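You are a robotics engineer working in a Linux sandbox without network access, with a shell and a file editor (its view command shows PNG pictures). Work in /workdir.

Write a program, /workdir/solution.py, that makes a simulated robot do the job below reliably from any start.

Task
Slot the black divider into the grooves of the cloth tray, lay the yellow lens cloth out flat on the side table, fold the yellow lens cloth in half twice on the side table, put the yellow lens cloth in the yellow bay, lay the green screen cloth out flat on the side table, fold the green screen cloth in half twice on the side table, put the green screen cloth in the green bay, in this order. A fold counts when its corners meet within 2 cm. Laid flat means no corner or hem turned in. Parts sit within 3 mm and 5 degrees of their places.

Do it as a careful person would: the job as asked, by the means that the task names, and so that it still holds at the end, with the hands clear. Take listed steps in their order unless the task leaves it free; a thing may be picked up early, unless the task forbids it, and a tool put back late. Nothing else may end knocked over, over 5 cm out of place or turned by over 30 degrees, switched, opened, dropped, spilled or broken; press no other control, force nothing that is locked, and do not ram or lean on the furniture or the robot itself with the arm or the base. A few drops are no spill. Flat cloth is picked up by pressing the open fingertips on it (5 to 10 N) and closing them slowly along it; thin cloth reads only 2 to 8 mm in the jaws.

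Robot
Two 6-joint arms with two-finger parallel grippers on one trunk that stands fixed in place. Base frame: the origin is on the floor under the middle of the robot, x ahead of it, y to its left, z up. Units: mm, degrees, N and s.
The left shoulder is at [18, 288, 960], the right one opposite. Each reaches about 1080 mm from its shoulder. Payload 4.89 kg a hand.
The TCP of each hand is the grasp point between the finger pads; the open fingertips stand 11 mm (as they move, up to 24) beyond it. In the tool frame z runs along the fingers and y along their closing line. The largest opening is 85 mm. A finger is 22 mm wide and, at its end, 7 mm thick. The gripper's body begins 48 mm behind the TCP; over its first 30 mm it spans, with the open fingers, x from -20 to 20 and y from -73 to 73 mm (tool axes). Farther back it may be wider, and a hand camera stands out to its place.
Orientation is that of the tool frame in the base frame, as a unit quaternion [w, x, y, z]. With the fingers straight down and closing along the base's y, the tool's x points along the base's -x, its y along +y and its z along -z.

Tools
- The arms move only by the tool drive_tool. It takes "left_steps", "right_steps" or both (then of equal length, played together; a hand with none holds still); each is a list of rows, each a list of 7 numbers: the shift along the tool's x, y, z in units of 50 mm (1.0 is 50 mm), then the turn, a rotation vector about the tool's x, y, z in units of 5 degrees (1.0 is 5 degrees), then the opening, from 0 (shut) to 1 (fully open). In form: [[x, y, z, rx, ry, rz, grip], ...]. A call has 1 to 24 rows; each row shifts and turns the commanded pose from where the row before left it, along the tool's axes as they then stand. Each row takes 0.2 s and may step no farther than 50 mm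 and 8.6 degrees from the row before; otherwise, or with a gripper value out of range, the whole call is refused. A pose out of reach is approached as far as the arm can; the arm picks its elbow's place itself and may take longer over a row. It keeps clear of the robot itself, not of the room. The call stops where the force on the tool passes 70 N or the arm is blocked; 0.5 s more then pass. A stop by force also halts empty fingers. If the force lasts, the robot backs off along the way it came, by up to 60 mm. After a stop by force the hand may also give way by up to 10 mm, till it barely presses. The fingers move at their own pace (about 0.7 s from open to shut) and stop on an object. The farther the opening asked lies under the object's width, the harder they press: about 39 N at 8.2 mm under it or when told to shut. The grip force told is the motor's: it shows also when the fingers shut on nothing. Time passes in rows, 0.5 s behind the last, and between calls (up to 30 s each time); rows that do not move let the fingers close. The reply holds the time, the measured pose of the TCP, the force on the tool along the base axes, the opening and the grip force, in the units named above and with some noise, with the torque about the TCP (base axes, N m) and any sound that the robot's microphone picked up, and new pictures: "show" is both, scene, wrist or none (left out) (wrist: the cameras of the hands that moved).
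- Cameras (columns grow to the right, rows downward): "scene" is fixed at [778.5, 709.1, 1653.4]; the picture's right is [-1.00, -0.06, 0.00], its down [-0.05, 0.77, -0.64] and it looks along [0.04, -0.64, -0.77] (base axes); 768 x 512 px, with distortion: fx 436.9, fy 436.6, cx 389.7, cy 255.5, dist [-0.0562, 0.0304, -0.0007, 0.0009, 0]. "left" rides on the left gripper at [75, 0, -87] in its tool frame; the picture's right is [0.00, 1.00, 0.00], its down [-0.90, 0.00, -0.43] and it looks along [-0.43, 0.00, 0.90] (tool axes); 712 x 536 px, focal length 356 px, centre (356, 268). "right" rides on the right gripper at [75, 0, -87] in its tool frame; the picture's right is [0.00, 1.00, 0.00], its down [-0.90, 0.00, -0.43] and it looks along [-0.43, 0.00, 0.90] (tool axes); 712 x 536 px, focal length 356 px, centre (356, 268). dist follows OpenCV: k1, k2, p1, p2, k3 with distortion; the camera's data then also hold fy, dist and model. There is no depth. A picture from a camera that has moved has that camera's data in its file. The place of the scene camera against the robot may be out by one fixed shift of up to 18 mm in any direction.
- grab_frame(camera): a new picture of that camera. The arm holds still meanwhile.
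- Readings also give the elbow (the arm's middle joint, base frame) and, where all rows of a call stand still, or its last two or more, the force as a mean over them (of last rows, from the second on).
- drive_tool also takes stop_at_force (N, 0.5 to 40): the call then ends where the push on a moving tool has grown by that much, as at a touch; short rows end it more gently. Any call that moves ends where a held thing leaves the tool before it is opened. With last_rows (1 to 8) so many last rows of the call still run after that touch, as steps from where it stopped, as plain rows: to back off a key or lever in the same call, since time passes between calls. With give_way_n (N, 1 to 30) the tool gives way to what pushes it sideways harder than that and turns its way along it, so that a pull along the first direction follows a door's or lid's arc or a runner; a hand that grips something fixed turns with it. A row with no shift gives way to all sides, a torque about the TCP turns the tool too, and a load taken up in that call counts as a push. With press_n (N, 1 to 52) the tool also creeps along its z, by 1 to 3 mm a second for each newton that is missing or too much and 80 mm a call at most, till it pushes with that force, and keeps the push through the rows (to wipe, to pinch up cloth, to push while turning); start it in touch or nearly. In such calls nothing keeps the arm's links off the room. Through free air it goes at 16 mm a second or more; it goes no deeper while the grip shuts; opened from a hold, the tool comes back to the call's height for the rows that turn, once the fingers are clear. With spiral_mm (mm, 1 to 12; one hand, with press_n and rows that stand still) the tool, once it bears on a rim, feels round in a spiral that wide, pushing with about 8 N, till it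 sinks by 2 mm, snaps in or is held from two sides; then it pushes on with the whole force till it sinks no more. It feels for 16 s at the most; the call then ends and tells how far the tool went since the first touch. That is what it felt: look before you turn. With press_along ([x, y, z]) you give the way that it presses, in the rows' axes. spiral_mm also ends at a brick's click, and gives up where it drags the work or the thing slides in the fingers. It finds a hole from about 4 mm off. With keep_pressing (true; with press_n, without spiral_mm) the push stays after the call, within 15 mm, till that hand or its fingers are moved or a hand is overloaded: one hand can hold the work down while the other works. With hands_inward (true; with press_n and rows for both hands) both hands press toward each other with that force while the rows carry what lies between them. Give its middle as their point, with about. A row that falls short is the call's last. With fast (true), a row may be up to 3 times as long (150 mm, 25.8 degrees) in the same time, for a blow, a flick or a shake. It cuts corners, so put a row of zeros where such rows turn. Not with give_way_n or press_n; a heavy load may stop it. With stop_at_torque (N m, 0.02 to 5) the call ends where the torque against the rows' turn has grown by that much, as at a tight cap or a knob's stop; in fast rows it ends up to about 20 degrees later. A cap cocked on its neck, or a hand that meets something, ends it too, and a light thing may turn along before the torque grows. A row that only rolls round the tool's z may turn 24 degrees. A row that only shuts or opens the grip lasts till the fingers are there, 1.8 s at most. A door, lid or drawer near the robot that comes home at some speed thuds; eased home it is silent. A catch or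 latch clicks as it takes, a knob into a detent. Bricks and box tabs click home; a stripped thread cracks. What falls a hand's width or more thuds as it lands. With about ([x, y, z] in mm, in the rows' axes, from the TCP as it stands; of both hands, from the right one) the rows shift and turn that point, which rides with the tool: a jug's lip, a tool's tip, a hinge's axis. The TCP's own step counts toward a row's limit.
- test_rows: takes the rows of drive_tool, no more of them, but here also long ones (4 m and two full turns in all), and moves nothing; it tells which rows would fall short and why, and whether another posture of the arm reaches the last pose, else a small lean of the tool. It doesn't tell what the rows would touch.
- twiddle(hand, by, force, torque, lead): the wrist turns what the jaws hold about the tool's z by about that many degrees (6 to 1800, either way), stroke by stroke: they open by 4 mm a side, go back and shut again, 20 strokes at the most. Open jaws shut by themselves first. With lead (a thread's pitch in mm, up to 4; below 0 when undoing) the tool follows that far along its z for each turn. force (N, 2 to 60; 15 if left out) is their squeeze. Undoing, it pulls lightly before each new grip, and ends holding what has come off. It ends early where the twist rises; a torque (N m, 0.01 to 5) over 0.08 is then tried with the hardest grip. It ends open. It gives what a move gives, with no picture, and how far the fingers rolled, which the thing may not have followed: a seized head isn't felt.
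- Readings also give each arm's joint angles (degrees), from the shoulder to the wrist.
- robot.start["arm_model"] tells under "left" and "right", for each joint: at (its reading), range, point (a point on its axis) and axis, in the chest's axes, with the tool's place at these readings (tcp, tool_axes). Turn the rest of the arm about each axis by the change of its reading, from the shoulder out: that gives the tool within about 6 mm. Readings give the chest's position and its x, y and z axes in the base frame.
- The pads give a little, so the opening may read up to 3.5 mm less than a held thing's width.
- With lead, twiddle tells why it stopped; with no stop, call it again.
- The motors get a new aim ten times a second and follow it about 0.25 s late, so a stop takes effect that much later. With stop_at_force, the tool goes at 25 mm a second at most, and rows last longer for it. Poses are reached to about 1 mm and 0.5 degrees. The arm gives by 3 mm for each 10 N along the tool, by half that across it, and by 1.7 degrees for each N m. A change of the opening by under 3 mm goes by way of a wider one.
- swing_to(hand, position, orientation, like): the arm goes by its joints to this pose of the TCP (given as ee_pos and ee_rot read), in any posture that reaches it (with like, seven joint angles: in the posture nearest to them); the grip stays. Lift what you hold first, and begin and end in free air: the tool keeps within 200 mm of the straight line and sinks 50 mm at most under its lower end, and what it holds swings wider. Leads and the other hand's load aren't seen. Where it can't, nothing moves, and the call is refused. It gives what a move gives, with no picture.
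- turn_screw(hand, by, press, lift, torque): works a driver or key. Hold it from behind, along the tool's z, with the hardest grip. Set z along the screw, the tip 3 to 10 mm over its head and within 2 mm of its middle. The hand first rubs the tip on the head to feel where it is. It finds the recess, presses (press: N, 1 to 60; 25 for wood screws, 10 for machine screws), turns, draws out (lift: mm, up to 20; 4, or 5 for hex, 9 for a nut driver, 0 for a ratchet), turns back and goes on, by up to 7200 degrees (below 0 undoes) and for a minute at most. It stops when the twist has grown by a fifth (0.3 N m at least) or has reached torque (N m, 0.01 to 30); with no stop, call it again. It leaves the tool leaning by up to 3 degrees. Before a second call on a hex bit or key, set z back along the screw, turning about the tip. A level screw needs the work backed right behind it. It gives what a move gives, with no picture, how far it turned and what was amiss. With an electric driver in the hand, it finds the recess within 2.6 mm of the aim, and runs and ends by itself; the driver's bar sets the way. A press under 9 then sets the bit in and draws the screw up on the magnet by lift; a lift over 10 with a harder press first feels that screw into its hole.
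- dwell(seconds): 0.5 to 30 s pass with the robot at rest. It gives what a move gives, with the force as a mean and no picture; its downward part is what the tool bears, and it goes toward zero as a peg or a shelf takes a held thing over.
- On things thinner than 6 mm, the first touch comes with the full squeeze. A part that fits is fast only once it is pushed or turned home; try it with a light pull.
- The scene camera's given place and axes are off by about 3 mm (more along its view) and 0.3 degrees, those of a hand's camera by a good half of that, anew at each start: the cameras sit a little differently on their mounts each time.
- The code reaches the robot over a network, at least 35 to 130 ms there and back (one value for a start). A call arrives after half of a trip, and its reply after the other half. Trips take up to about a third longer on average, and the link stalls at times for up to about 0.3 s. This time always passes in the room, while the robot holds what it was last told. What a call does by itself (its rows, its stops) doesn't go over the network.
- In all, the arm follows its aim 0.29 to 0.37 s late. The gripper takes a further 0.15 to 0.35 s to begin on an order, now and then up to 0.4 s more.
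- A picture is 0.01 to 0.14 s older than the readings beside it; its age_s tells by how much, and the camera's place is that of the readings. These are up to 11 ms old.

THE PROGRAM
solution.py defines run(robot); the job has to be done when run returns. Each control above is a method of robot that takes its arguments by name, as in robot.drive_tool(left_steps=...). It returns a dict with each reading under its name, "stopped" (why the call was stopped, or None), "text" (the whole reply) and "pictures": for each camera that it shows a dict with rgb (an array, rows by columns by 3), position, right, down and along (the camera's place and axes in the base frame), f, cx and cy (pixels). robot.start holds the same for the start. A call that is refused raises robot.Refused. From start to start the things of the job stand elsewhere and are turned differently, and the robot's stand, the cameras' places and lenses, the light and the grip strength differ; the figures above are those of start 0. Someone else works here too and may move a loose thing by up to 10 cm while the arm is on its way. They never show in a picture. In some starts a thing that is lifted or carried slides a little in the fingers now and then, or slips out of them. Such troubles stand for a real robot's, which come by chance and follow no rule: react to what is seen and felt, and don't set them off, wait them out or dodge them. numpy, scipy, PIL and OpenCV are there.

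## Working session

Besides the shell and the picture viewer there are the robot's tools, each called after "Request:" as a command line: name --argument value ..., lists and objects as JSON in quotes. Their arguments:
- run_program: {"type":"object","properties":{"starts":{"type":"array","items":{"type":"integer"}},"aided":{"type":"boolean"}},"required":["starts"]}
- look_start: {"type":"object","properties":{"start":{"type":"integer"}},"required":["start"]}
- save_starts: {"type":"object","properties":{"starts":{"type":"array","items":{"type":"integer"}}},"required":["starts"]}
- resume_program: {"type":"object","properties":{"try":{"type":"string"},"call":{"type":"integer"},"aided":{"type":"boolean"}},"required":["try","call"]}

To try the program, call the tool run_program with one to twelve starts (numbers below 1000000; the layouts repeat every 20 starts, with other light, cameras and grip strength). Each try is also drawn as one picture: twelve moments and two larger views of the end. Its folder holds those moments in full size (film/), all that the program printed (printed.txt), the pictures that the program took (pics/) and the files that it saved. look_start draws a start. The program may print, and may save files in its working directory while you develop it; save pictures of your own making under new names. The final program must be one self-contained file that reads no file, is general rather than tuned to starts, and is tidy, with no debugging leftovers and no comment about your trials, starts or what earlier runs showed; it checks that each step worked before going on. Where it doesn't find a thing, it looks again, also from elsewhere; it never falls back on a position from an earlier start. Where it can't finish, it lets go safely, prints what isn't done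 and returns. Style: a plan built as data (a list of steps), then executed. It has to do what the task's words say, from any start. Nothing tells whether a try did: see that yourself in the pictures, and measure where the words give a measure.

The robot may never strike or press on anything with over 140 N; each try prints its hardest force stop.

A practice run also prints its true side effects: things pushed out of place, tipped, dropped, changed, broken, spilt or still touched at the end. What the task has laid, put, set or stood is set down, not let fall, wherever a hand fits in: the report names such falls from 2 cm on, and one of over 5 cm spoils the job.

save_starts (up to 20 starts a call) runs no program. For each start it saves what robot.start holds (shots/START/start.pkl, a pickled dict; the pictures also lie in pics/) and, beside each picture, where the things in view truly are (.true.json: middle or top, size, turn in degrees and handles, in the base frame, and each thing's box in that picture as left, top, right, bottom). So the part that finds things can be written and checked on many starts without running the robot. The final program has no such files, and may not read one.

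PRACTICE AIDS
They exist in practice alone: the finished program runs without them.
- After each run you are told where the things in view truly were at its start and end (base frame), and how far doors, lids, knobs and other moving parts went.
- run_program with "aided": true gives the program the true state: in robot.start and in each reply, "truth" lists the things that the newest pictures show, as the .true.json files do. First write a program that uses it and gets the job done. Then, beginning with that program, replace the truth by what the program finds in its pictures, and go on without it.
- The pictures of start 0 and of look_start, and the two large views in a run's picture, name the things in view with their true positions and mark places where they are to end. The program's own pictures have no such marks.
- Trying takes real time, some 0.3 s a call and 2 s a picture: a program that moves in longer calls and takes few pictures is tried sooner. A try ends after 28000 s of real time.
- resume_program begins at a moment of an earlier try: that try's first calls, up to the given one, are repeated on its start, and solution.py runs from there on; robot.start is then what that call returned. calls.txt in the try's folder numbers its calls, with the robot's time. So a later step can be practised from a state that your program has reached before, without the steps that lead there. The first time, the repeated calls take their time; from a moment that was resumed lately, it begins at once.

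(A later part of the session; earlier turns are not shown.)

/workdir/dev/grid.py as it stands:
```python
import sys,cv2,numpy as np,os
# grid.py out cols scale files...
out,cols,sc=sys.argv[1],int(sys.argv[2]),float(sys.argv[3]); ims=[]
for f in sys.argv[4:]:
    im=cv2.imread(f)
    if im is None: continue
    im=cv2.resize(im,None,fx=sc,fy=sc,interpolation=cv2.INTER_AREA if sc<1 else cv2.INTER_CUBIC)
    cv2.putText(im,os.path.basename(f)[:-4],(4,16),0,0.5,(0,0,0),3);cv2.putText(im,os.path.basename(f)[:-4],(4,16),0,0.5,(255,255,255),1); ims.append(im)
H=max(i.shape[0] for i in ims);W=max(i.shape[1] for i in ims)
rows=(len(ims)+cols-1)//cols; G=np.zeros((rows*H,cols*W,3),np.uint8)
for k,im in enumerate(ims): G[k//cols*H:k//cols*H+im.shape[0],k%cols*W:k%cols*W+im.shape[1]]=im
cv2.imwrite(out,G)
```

View /workdir/dev/g.png

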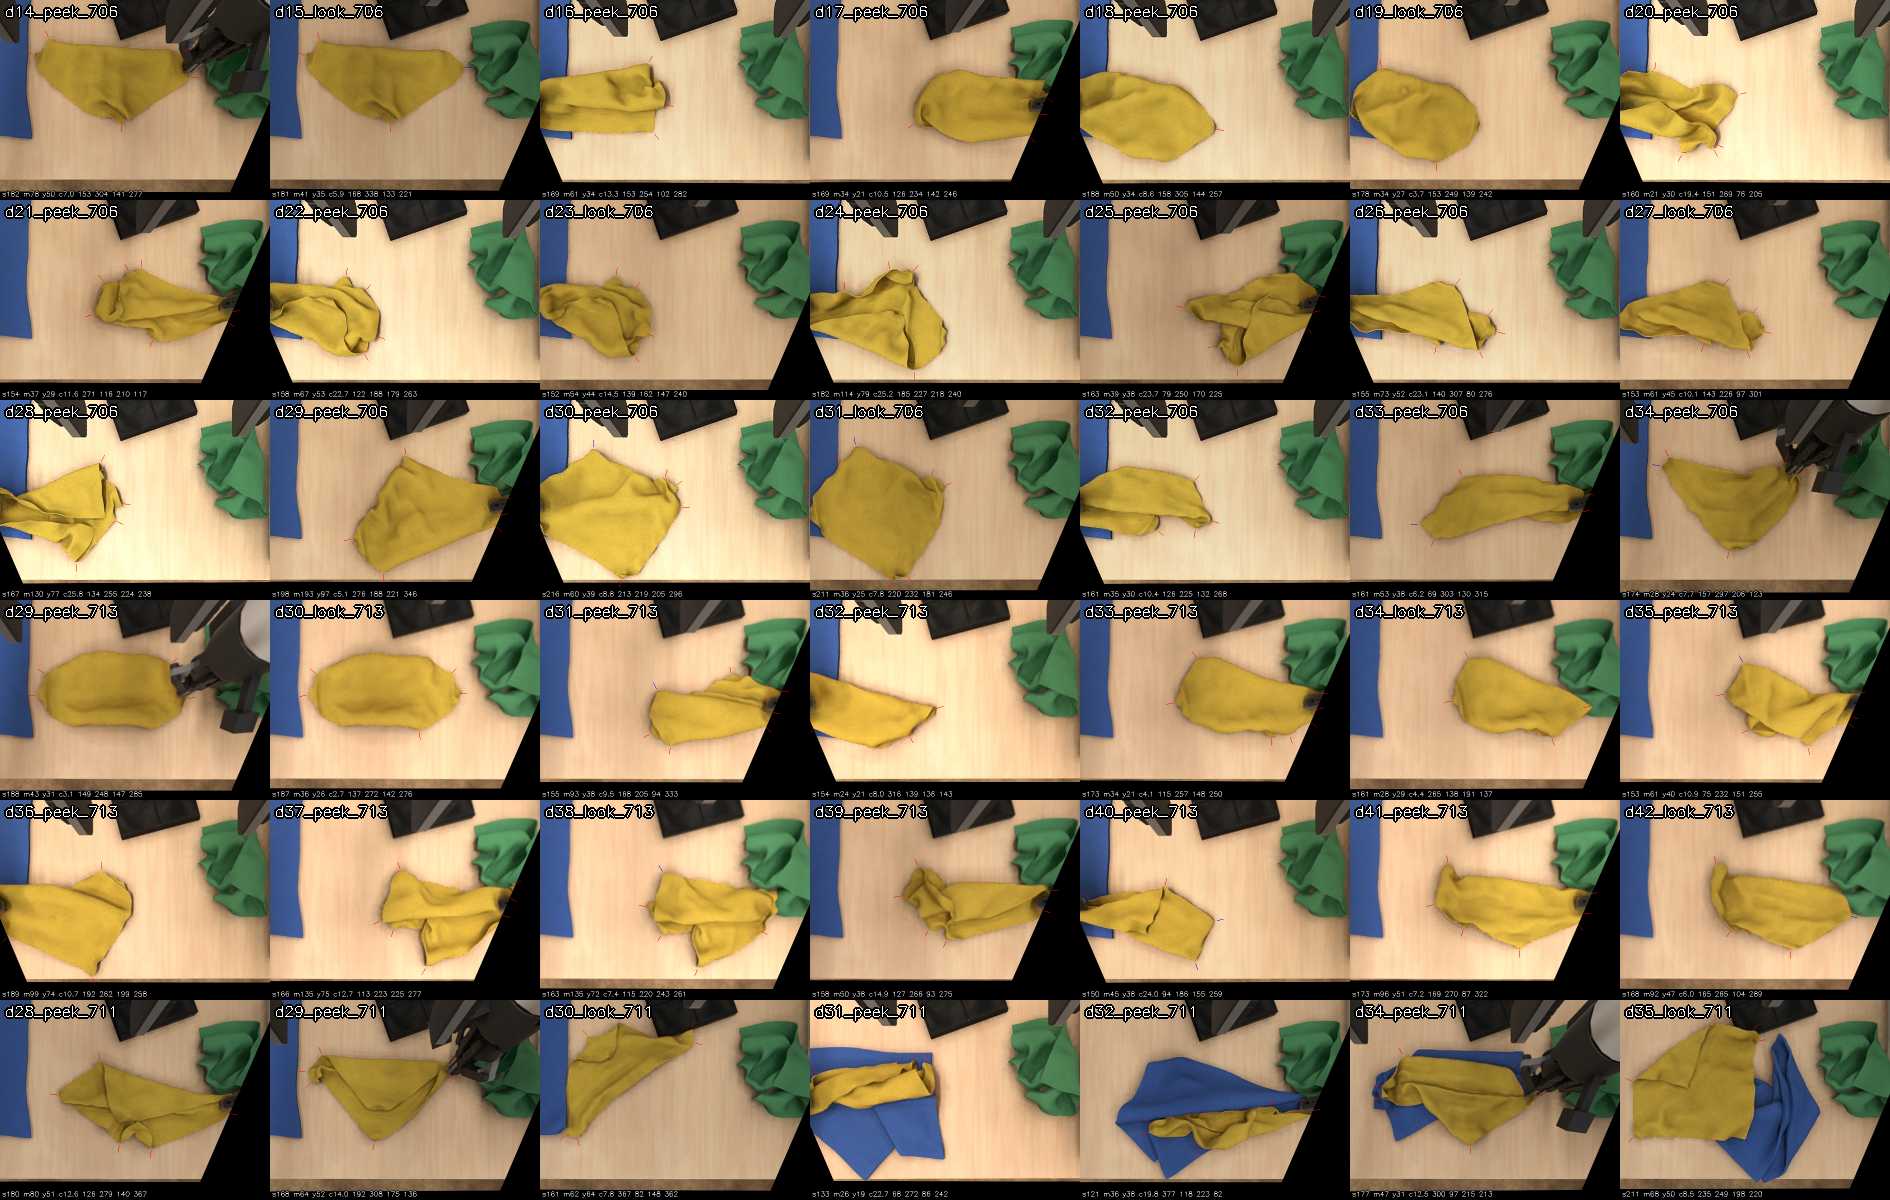

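```bash
cd /workdir && python dev/grid.py dev/g.png 5 0.72 runs/016_start702/d{08,09,10,11,12,13,14,15}_*.png runs/016_start703/d{04,05,19,20,21,22,23}_*.png runs/016_start701/d{10,23,24}_*.png runs/016_start703/d32*.png; python dev/grid.py dev/g2.png 4 1.4 runs/016_start70{1,2,3}/d*_{half,quarter}_*.png
```

```text
(no output)
```

View /workdir/dev/g.png

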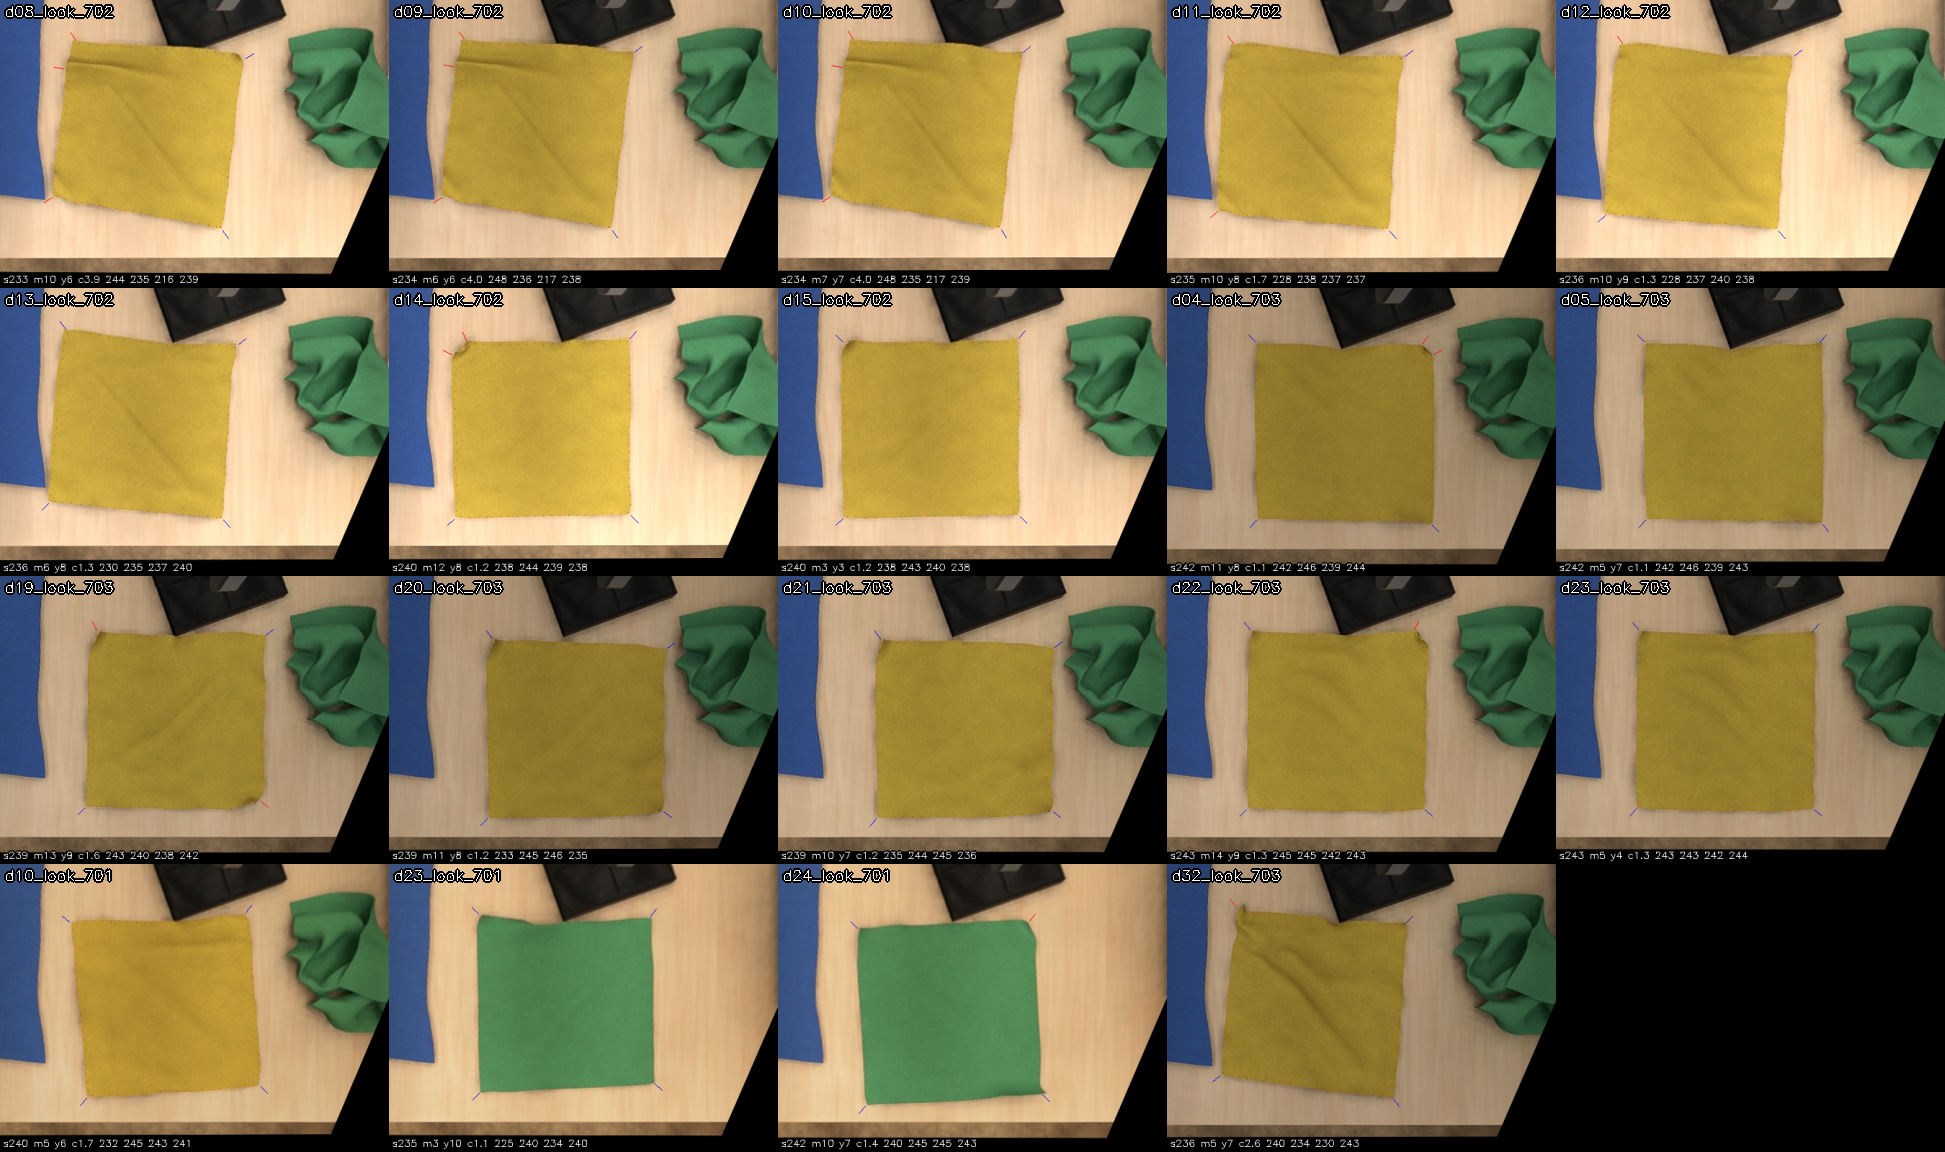

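View /workdir/dev/g2.png

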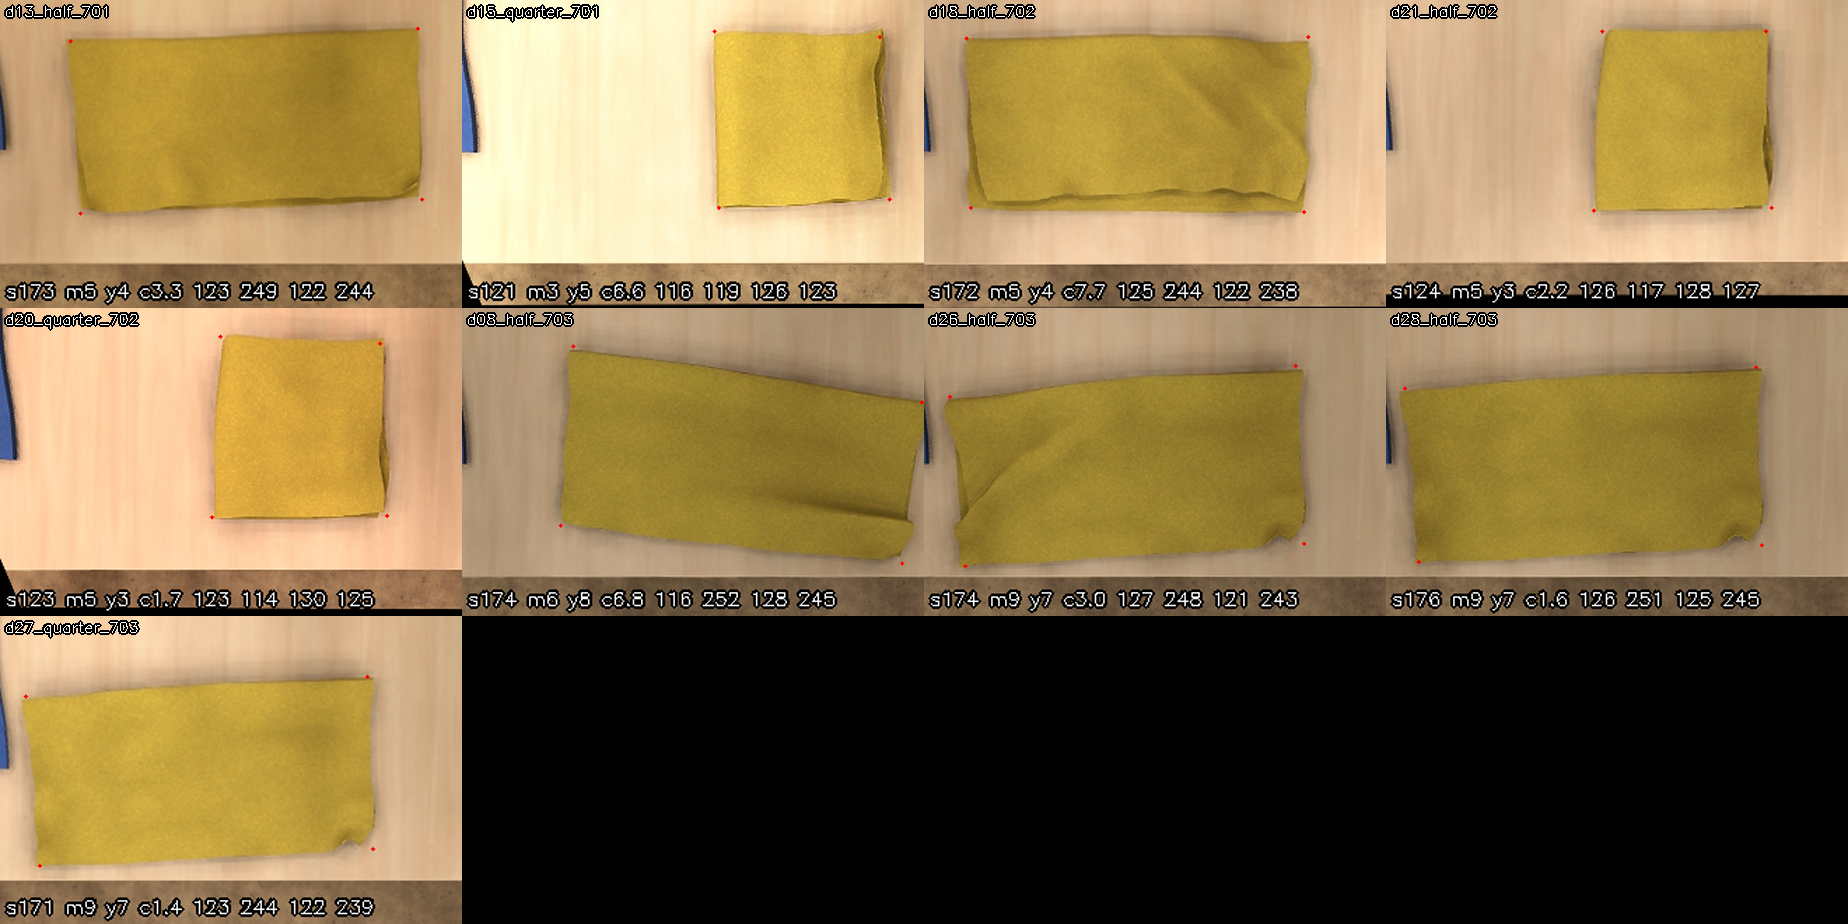

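```bash
cd /workdir && python dev/grid.py dev/g.png 4 0.66 runs/016_start70{1,2,3}/d*_{f1,f2,hang,down,bay}*.jpg; grep -A14 "STEP fold the yellow cloth in half 0" runs/016_start703/log.txt | cut -c1-260; grep -A30 "STEP put the yellow" runs/016_start701/log.txt | cut -c1-200
```

```text
STEP fold the yellow cloth in half 0 clk 179
#74 t383 clk 182.5 L[10] [881, 39, 769] e2 F[-0.3, 0.1, 0.4] g45.7 R[10] [880, -189, 766] e2 F[-0.8, 0.0, 0.8] g45.9
#75 t386 clk 183.8 L[3] [881, 39, 763] e5 F[-1.7, 1.8, 3.0] g45.7 R[3] [880, -190, 763] e6 F[-1.1, -1.9, 7.2] g46.7
#76 t396 clk 186.9 L[12] [866, 22, 765] e21 F[2.4, 1.8, 7.3] g2.3 R[12] [865, -174, 765] e22 F[1.8, -1.4, 6.8] g2.4
#77 t400 clk 188.2 L[3] [865, 23, 781] e4 F[0.2, 0.8, -0.2] g2.3 R[3] [863, -173, 782] e4 F[0.5, 0.1, 0.2] g2.4
PINCH fold_toward [('l', 2.3, 2.3), ('r', 2.4, 2.4)]
#78 t414 clk 192.1 L[16] [694, 17, 814] e1 F[-0.2, -0.5, 0.5] g1.9 R[16] [691, -173, 814] e0 F[0.2, 0.4, -0.2] g2.4
  slid [5.2 2.8]
  slid [-2.7 -0.6]
#79 t422 clk 194.1 L[5] [680, 21, 772] e2 F[0.4, -0.4, 1.0] g1.9 R[5] [672, -172, 771] e1 F[0.0, -0.4, 1.4] g2.4
#80 t430 clk 195.5 L[1] [680, 21, 772] e2 F[0.4, -0.1, 0.1] g22.0 R[1] [672, -172, 771] e1 F[0.8, -0.3, -0.8] g22.3
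#81 t434 clk 197.8 L[8] [647, 56, 842] e2 F[0.1, 0.5, -0.4] g22.0 R[8] [636, -206, 842] e1 F[-0.9, 0.6, 0.2] g22.3
#82 t439 clk 202.3 L[19] [705, -56, 923] e3 F[-0.6, 0.1, 0.7] g85.2 R[19] [618, -394, 1024] e1 F[0.0, 0.4, -0.2] g22.3
  view d08 half side 174 sides [116, 252, 128, 245] miss [6.4, 0.4, 3.0, 4.2] stray 7.6 crease 1.5 6.8 mid [693.0, -89.0] flaws [np.float64(0.0), np.float64(0.4), np.float64(1.4), np.float64(9.6)]
#83 t442 clk 204.8 L[8] [748, 56, 1075] e2 F[-0.3, -0.3, 0.1] g85.2 R[8] [750, -166, 1072] e2 F[-0.5, 0.2, 0.1] g85.2
STEP put the yellow cloth in the yellow bay 0 clk 383
#148 t992 clk 386.2 R[13] [818, -428, 929] e2 F[-0.7, -0.4, 0.1] g85.6
  tray [ 820. -455.] -0.00 [324. 156. 324. 156.]
#149 t996 clk 389.9 R[14] [799, -131, 766] e1 F[-0.5, -0.5, 0.8] g56.2
#150 t997 clk 391.1 R[2] [799, -130, 764] e2 F[0.2, -0.8, -0.3] g56.2
#151 t1005 clk 394.1 R[11] [714, -130, 761] e3 F[1.7, -0.6, 3.2] g56.6
#152 t1009 clk 395.6 R[4] [718, -131, 801] e2 F[-0.4, 1.3, -0.3] g56.4
#153 t1011 clk 397.8 R[7] [656, -134, 992] e2 F[-0.6, 0.8, -0.3] g85.1
  view d16 peek side 123 sides [122, 122, 124, 124] miss [4.2, 0.7, 2.2, 2.5] stray 2.8 crease 1.0 4.4 mid [646.0, -131.0] flaws [0.0, 0.0, 2.0, 2.3]
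#154 t1016 clk 402.4 R[18] [594, -134, 760] e1 F[-0.2, 0.6, -0.4] g72.4
#155 t1045 clk 411.0 R[4] [593, -134, 760] e0 F[-3.1, -0.5, 2.3] g8.1
PINCH stow [('r', 0, 8.1)]
#156 t1063 clk 414.0 R[11] [640, -133, 927] e2 F[-0.4, -0.5, -0.6] g6.5
#157 t1091 clk 418.5 R[19] [736, -447, 937] e2 F[0.2, -0.6, 0.2] g5.6
#158 t1130 clk 426.7 R[17] [736, -423, 776] e2 F[0.5, 0.0, 3.0] g6.6
#159 t1141 clk 428.2 R[1] [737, -424, 775] e3 F[0.7, -0.9, -0.1] g20.0
#160 t1149 clk 431.1 R[11] [735, -395, 871] e2 F[0.8, 0.8, -0.5] g20.0
#161 t1154 clk 434.3 R[12] [820, -429, 930] e2 F[0.8, -0.5, 0.3] g85.3
  tray [ 820. -455.] -0.00 [324. 156. 324. 156.]
#162 t1160 clk 437.8 L[13] [753, 55, 1075] e2 F[0.7, 0.0, 0.3] g85.5 R[13] [752, -168, 1074] e3 F[0.3, -0.4, -0.1] g85.3
STEP lay the green cloth out flat 0 clk 438
#163 t1164 clk 439.4 L[2] [753, 55, 1073] e1 F[0.0, -1.4, -0.1] g85.5 R[2] [753, -164, 1074] e1 F[-0.2, 0.6, -0.8] g85.3
#164 t1168 clk 441.8 L[6] [749, -93, 1073] e2 F[0.6, 0.1, -0.9] g85.5 R[6] [753, -317, 1073] e2 F[0.1, 0.5, -0.4] g85.3
  view d20 look side 133 sides [200, 104, 172, 106] miss [6.6, 12.1, 5.5, 26.6] stray 21.7 crease 6.9 11.4 mid [833.0, -298.0] flaws [np.float64(5.7), np.float64(7.3), np.float64(7.5), np.float64(11.1
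#165 t1174 clk 445.5 L[12] [626, 284, 1024] e5 F[-0.3, 0.7, -0.7] g85.5 R[12] [904, -245, 768] e4 F[-0.2, 0.6, -0.5] g46.2
#166 t1179 clk 446.9 R[3] [904, -245, 763] e6 F[-1.5, -1.4, 6.1] g47.1
#167 t1192 clk 450.0 R[12] [889, -261, 767] e22 F[1.1, 0.9, 6.4] g8.8
#168 t1200 clk 451.4 R[3] [888, -262, 783] e4 F[0.4, -0.6, 0.4] g7.5
PINCH pick_up [('r', 8.8, 7.5)]
#169 t1218 clk 456.0 R[19] [747, 90, 1101] e4 F[-0.2, -0.5, -0.4] g3.0
#170 t1240 clk 460.6 R[19] [755, -254, 796] e5 F[0.0, 0.9, -0.1] g3.0[ WARN:0@0.069] global loadsave.cpp:275 findDecoder imread_('runs/016_start702/d*_hang*.jpg'): can't open/read file: check file path/integrity
[ WARN:0@0.069] global loadsave.cpp:275 findDecoder imread_('runs/016_start702/d*_down*.jpg'): can't open/read file: check file path/integrity
[ WARN:0@0.069] global loadsave.cpp:275 findDecoder imread_('runs/016_start702/d*_bay*.jpg'): can't open/read file: check file path/integrity
[ WARN:0@0.086] global loadsave.cpp:275 findDecoder imread_('runs/016_start703/d*_f2*.jpg'): can't open/read file: check file path/integrity
[ WARN:0@0.086] global loadsave.cpp:275 findDecoder imread_('runs/016_start703/d*_hang*.jpg'): can't open/read file: check file path/integrity
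[ WARN:0@0.086] global loadsave.cpp:275 findDecoder imread_('runs/016_start703/d*_down*.jpg'): can't open/read file: check file path/integrity
[ WARN:0@0.086] global loadsave.cpp:275 findDecoder imread_('runs/016_start703/d*_bay*.jpg'): can't open/read file: check file path/integrity
```

View /workdir/dev/g.png

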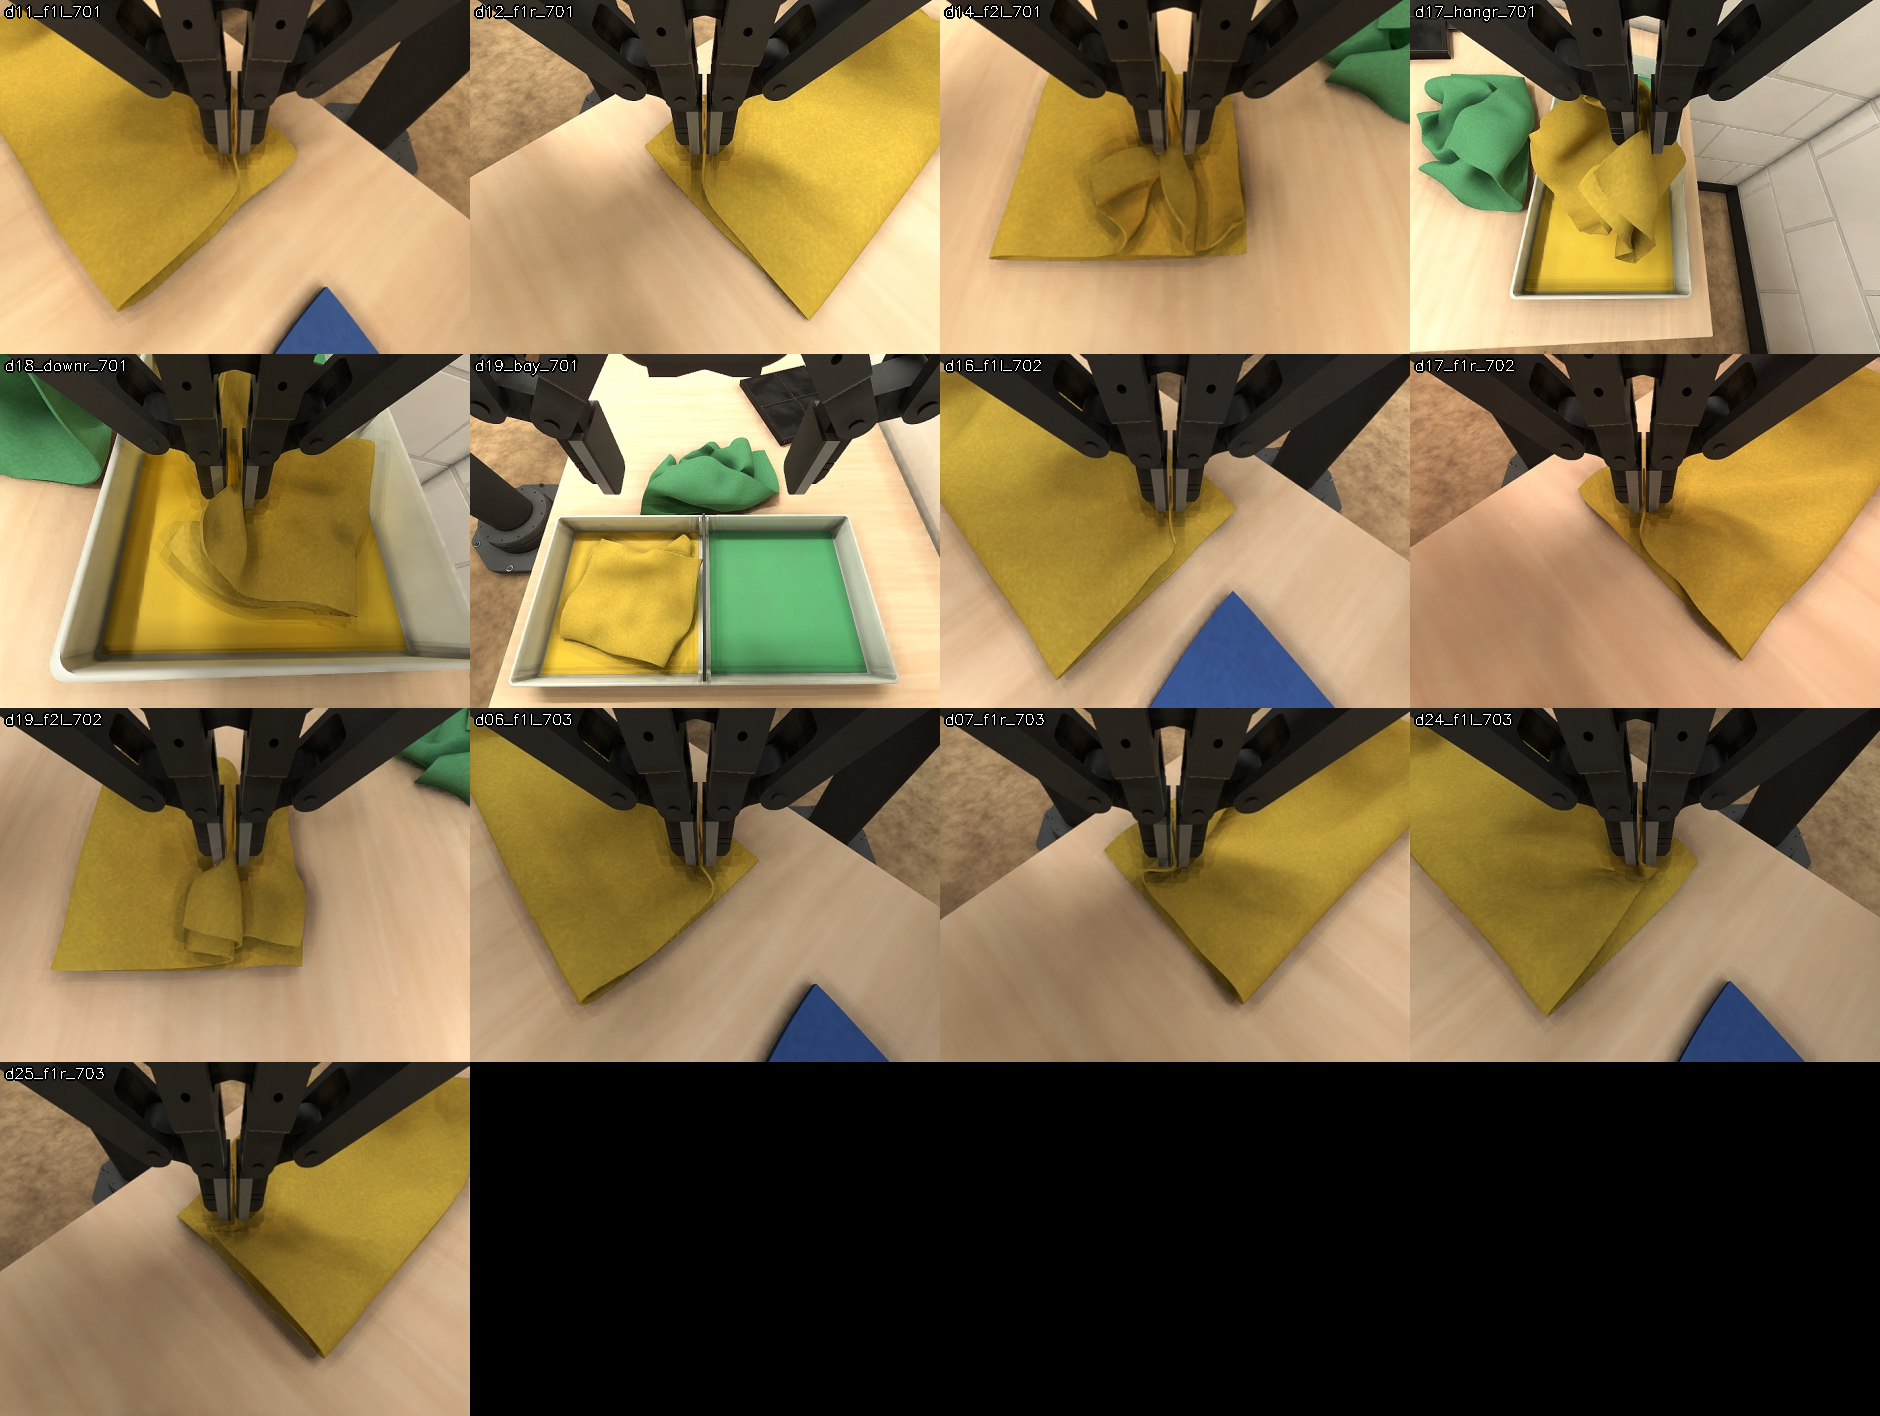

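```bash
cd /workdir && python - <<'E'
import cv2,glob,numpy as np
a=cv2.imread('runs/016_start701/d19_bay_701.jpg')[230:520,40:330]
b=cv2.imread('runs/016_start701/d17_hangr_701.jpg')[100:420,160:480]
c=cv2.imread('runs/016_start701/d16_peek_701.png')[270:400,230:360]
cv2.imwrite('dev/g.png',np.hstack([cv2.resize(i,(620,620),interpolation=cv2.INTER_CUBIC) for i in (c,b,a)]))
E
ls runs/016_start701/pics | tail -30 | tr '\n' ' '; ls runs/01[0-2]_*/d*{hang,down,bay,stow}* 2>/dev/null | wc -l;  ls runs/01[0-2]_*/d*{hang,down,bay,stow}* 2>/dev/null | head -60 | tr '\n' ' '
```

```text
209_left.json 209_left.png 209_right.json 209_right.png 217_left.json 217_left.png 228_left.json 228_left.png 239_left.json 239_left.png 239_right.json 239_right.png 249_left.json 249_left.png 249_right.json 249_right.png 250_left.json 250_left.png 250_right.json 250_right.png 251_left.json 251_left.png 251_right.json 251_right.png 252_left.json 252_left.png 252_right.json 252_right.png 261_left.json 261_left.png 24
runs/010_start303/d21_pstowr_303.png runs/010_start303/d22_hangr_303.png runs/010_start303/d23_bay_303.png runs/010_start306/d20_pstowr_306.png runs/010_start306/d21_hangr_306.png runs/010_start306/d22_bay_306.png runs/010_start307/d16_pstowr_307.png runs/010_start307/d17_hangr_307.png runs/010_start307/d18_bay_307.png runs/010_start308/d17_pstowr_308.png runs/010_start308/d18_hangr_308.png runs/010_start308/d19_bay_308.png runs/010_start309/d19_pstowr_309.png runs/010_start309/d20_hangr_309.png runs/010_start309/d21_bay_309.png runs/010_start311/d18_pstowr_311.png runs/010_start311/d19_hangr_311.png runs/010_start311/d20_bay_311.png runs/011_start403/d34_hangr_403.png runs/011_start403/d35_downr_403.png runs/011_start403/d36_bay_403.png runs/011_start405/d32_hangr_405.png runs/011_start405/d33_downr_405.png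 runs/011_start405/d34_bay_405.png 
```

View /workdir/dev/g.png

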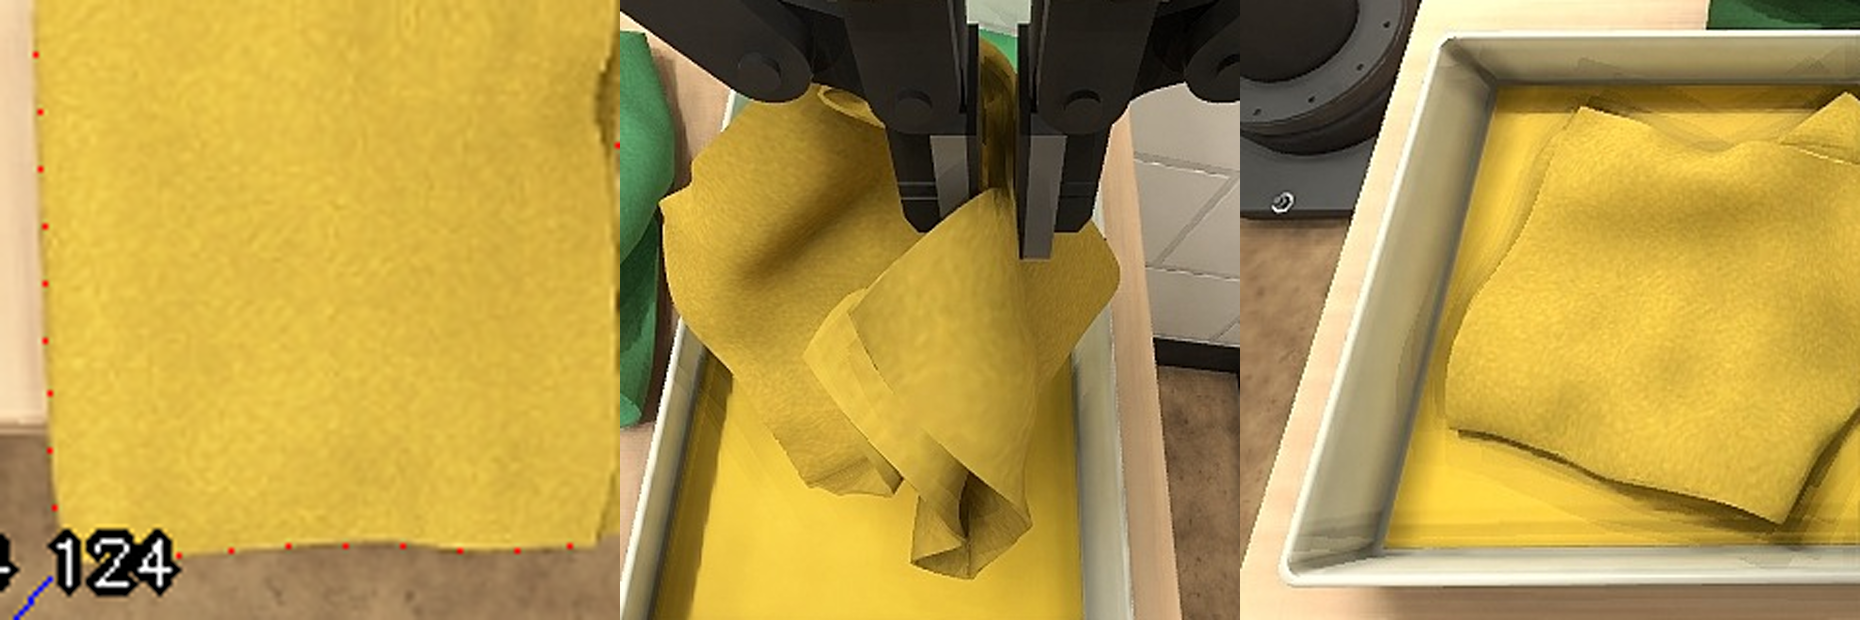

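```bash
cd /workdir && python dev/grid.py dev/g.png 6 0.44 $(ls runs/01[0-2]_*/d*{hang,down,bay,stow}* | sort); grep -h "PINCH stow" runs/01[0-2]_*/log.txt; grep -B8 -A3 "PINCH stow" runs/011_start403/log.txt | cut -c1-160; grep -n -A32 "def stow" runs/011_start403/solution.py
```

```text
PINCH stow [('r', 3.5, 3.5)]
PINCH stow [('r', 10.5, 6.7)]
PINCH stow [('r', 3.2, 3.2)]
PINCH stow [('r', 3.1, 2.6)]
PINCH stow [('r', 4.4, 3.9)]
PINCH stow [('r', 8.7, 8.0)]
PINCH stow [('r', 4.3, 3.5)]
PINCH stow [('r', 4.5, 3.7)]
#186 drive 5.0s clk 486.5 R[4] [720, -168, 799] e2 F[0.4, -0.9, -0.6] g55.7
#187 drive 3.9s clk 488.6 R[7] [656, -154, 995] e1 F[0.4, 0.9, 0.5] g84.6
  view d31 pushed side 121 sides [112, 120, 125, 129] miss [6.0, 1.4, 3.2, 2.2] stray 3.9
     C [([713, -105], 'f0.1 a90 b2.7 c1.3', [125, 125]), ([590, -94], 'f1.4 a87 b1.4 c2.6', [125, 125]), ([590, -217], 'f5.8 a100 b2.4 c6.5', [60, 125]), ([701,
     T green  [[589.0, -97.0, 755.0], [590.0, -221.0, 723.0], [701.0, -227.0, 744.0], [711.0, -105.0, 745.0]] 775.0
#188 drive 4.1s clk 493.1 R[18] [590, -158, 758] e1 F[0.2, 0.2, 0.3] g71.8
#189 drive 23.9s clk 501.4 R[4] [590, -158, 759] e2 F[1.1, -0.6, 3.8] g4.3
#190 drive 14.0s clk 504.3 R[10] [640, -158, 908] e3 F[-0.4, 0.1, 0.0] g3.5
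PINCH stow [('r', 4.3, 3.5)]
#191 drive 19.8s clk 507.9 R[14] [905, -428, 929] e2 F[0.1, 0.7, -0.3] g3.5
#192 drive 16.2s clk 512.1 R[17] [906, -408, 777] e6 F[-1.5, -4.6, 10.5] g4.2
#193 drive 13.4s clk 514.8 R[1] [906, -408, 781] e9 F[0.0, -1.6, 5.3] g19.2
649:    def stow(self, view, bay):
650-        """Slide the packet a little over the table's edge, clamp all its layers there, and lay it in the bay."""
651-        arms, quad, hand = self.arms, view.quad(), "right"
652-        near, far = quad[[0, 3]].mean(0), quad[[1, 2]].mean(0)
653-        length = np.linalg.norm(far - near)
654-        arms.move(*({hand: self.at(hand, far + (24, 0), height, 0), "left": self.aside("left")} for height in (60, 2)), gaps={hand: 56.0})
655-        arms.fingers({hand: [56.0] * 2}, press_n=3)
656-        arms.move({hand: arms.shifted(hand, (EDGE - OVERHANG + length + 11 - arms.tip(hand)[0], 0, 0))}, step=8, press_n=3)
657-        arms.move({hand: arms.shifted(hand, (6, 0, 40))}, step=20)
658-        view = self.peek(hand, (EDGE + 45, near[1]), "pushed")
659-        quad = view.quad()
660-        place, lean = np.array([EDGE + 1, quad[[0, 3], 1].mean()]), (SCOOP, 0)
661-        back = -np.sin(np.radians(SCOOP)), np.cos(np.radians(SCOOP))
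662-        arms.move(*({hand: self.at(hand, place + (d * back[0], 0), 5 + d * back[1], 90, lean=lean)} for d in (110, 50, 0)), gaps={hand: 72.0})
663-        dshots(arms, "open", [hand])  #D
664-        arms.fingers({hand: [50.0, 30.0, 12.0, 0.0]})
665-        g0 = arms.gap(hand)  #D
666-        dshots(arms, "clamp", [hand])  #D
667-        arms.move({hand: self.at(hand, place + (10, 0), 50, 90, lean=lean)},
668-                  {hand: self.at(hand, place + (40, 0), 150, 90, lean=(30, 0))}, step=20, holding=[hand])
669-        say("PINCH stow", [("r", g0, arms.gap(hand))])  #D
670-        free = length - OVERHANG
671-        end = bay + (0, free - length / 2)
672-        def over(back, height):
673-            return {hand: self.at(hand, end - (0, back), height, 0, lean=(0, -30))}
674-        arms.move(over(20, 170), step=35, holding=[hand], rest=2)
675-        dshots(arms, "hang", [hand])  #D
676-        arms.move(over(50, 112), over(32, 70), over(12, 36), over(0, 11), step=12, holding=[hand])
677-        dshots(arms, "down", [hand])  #D
678-        arms.fingers({hand: 20.0})
679-        arms.move(over(-14, 22), over(-32, 55), over(-40, 110), step=12)
680-
681-def find(arms,name):
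```

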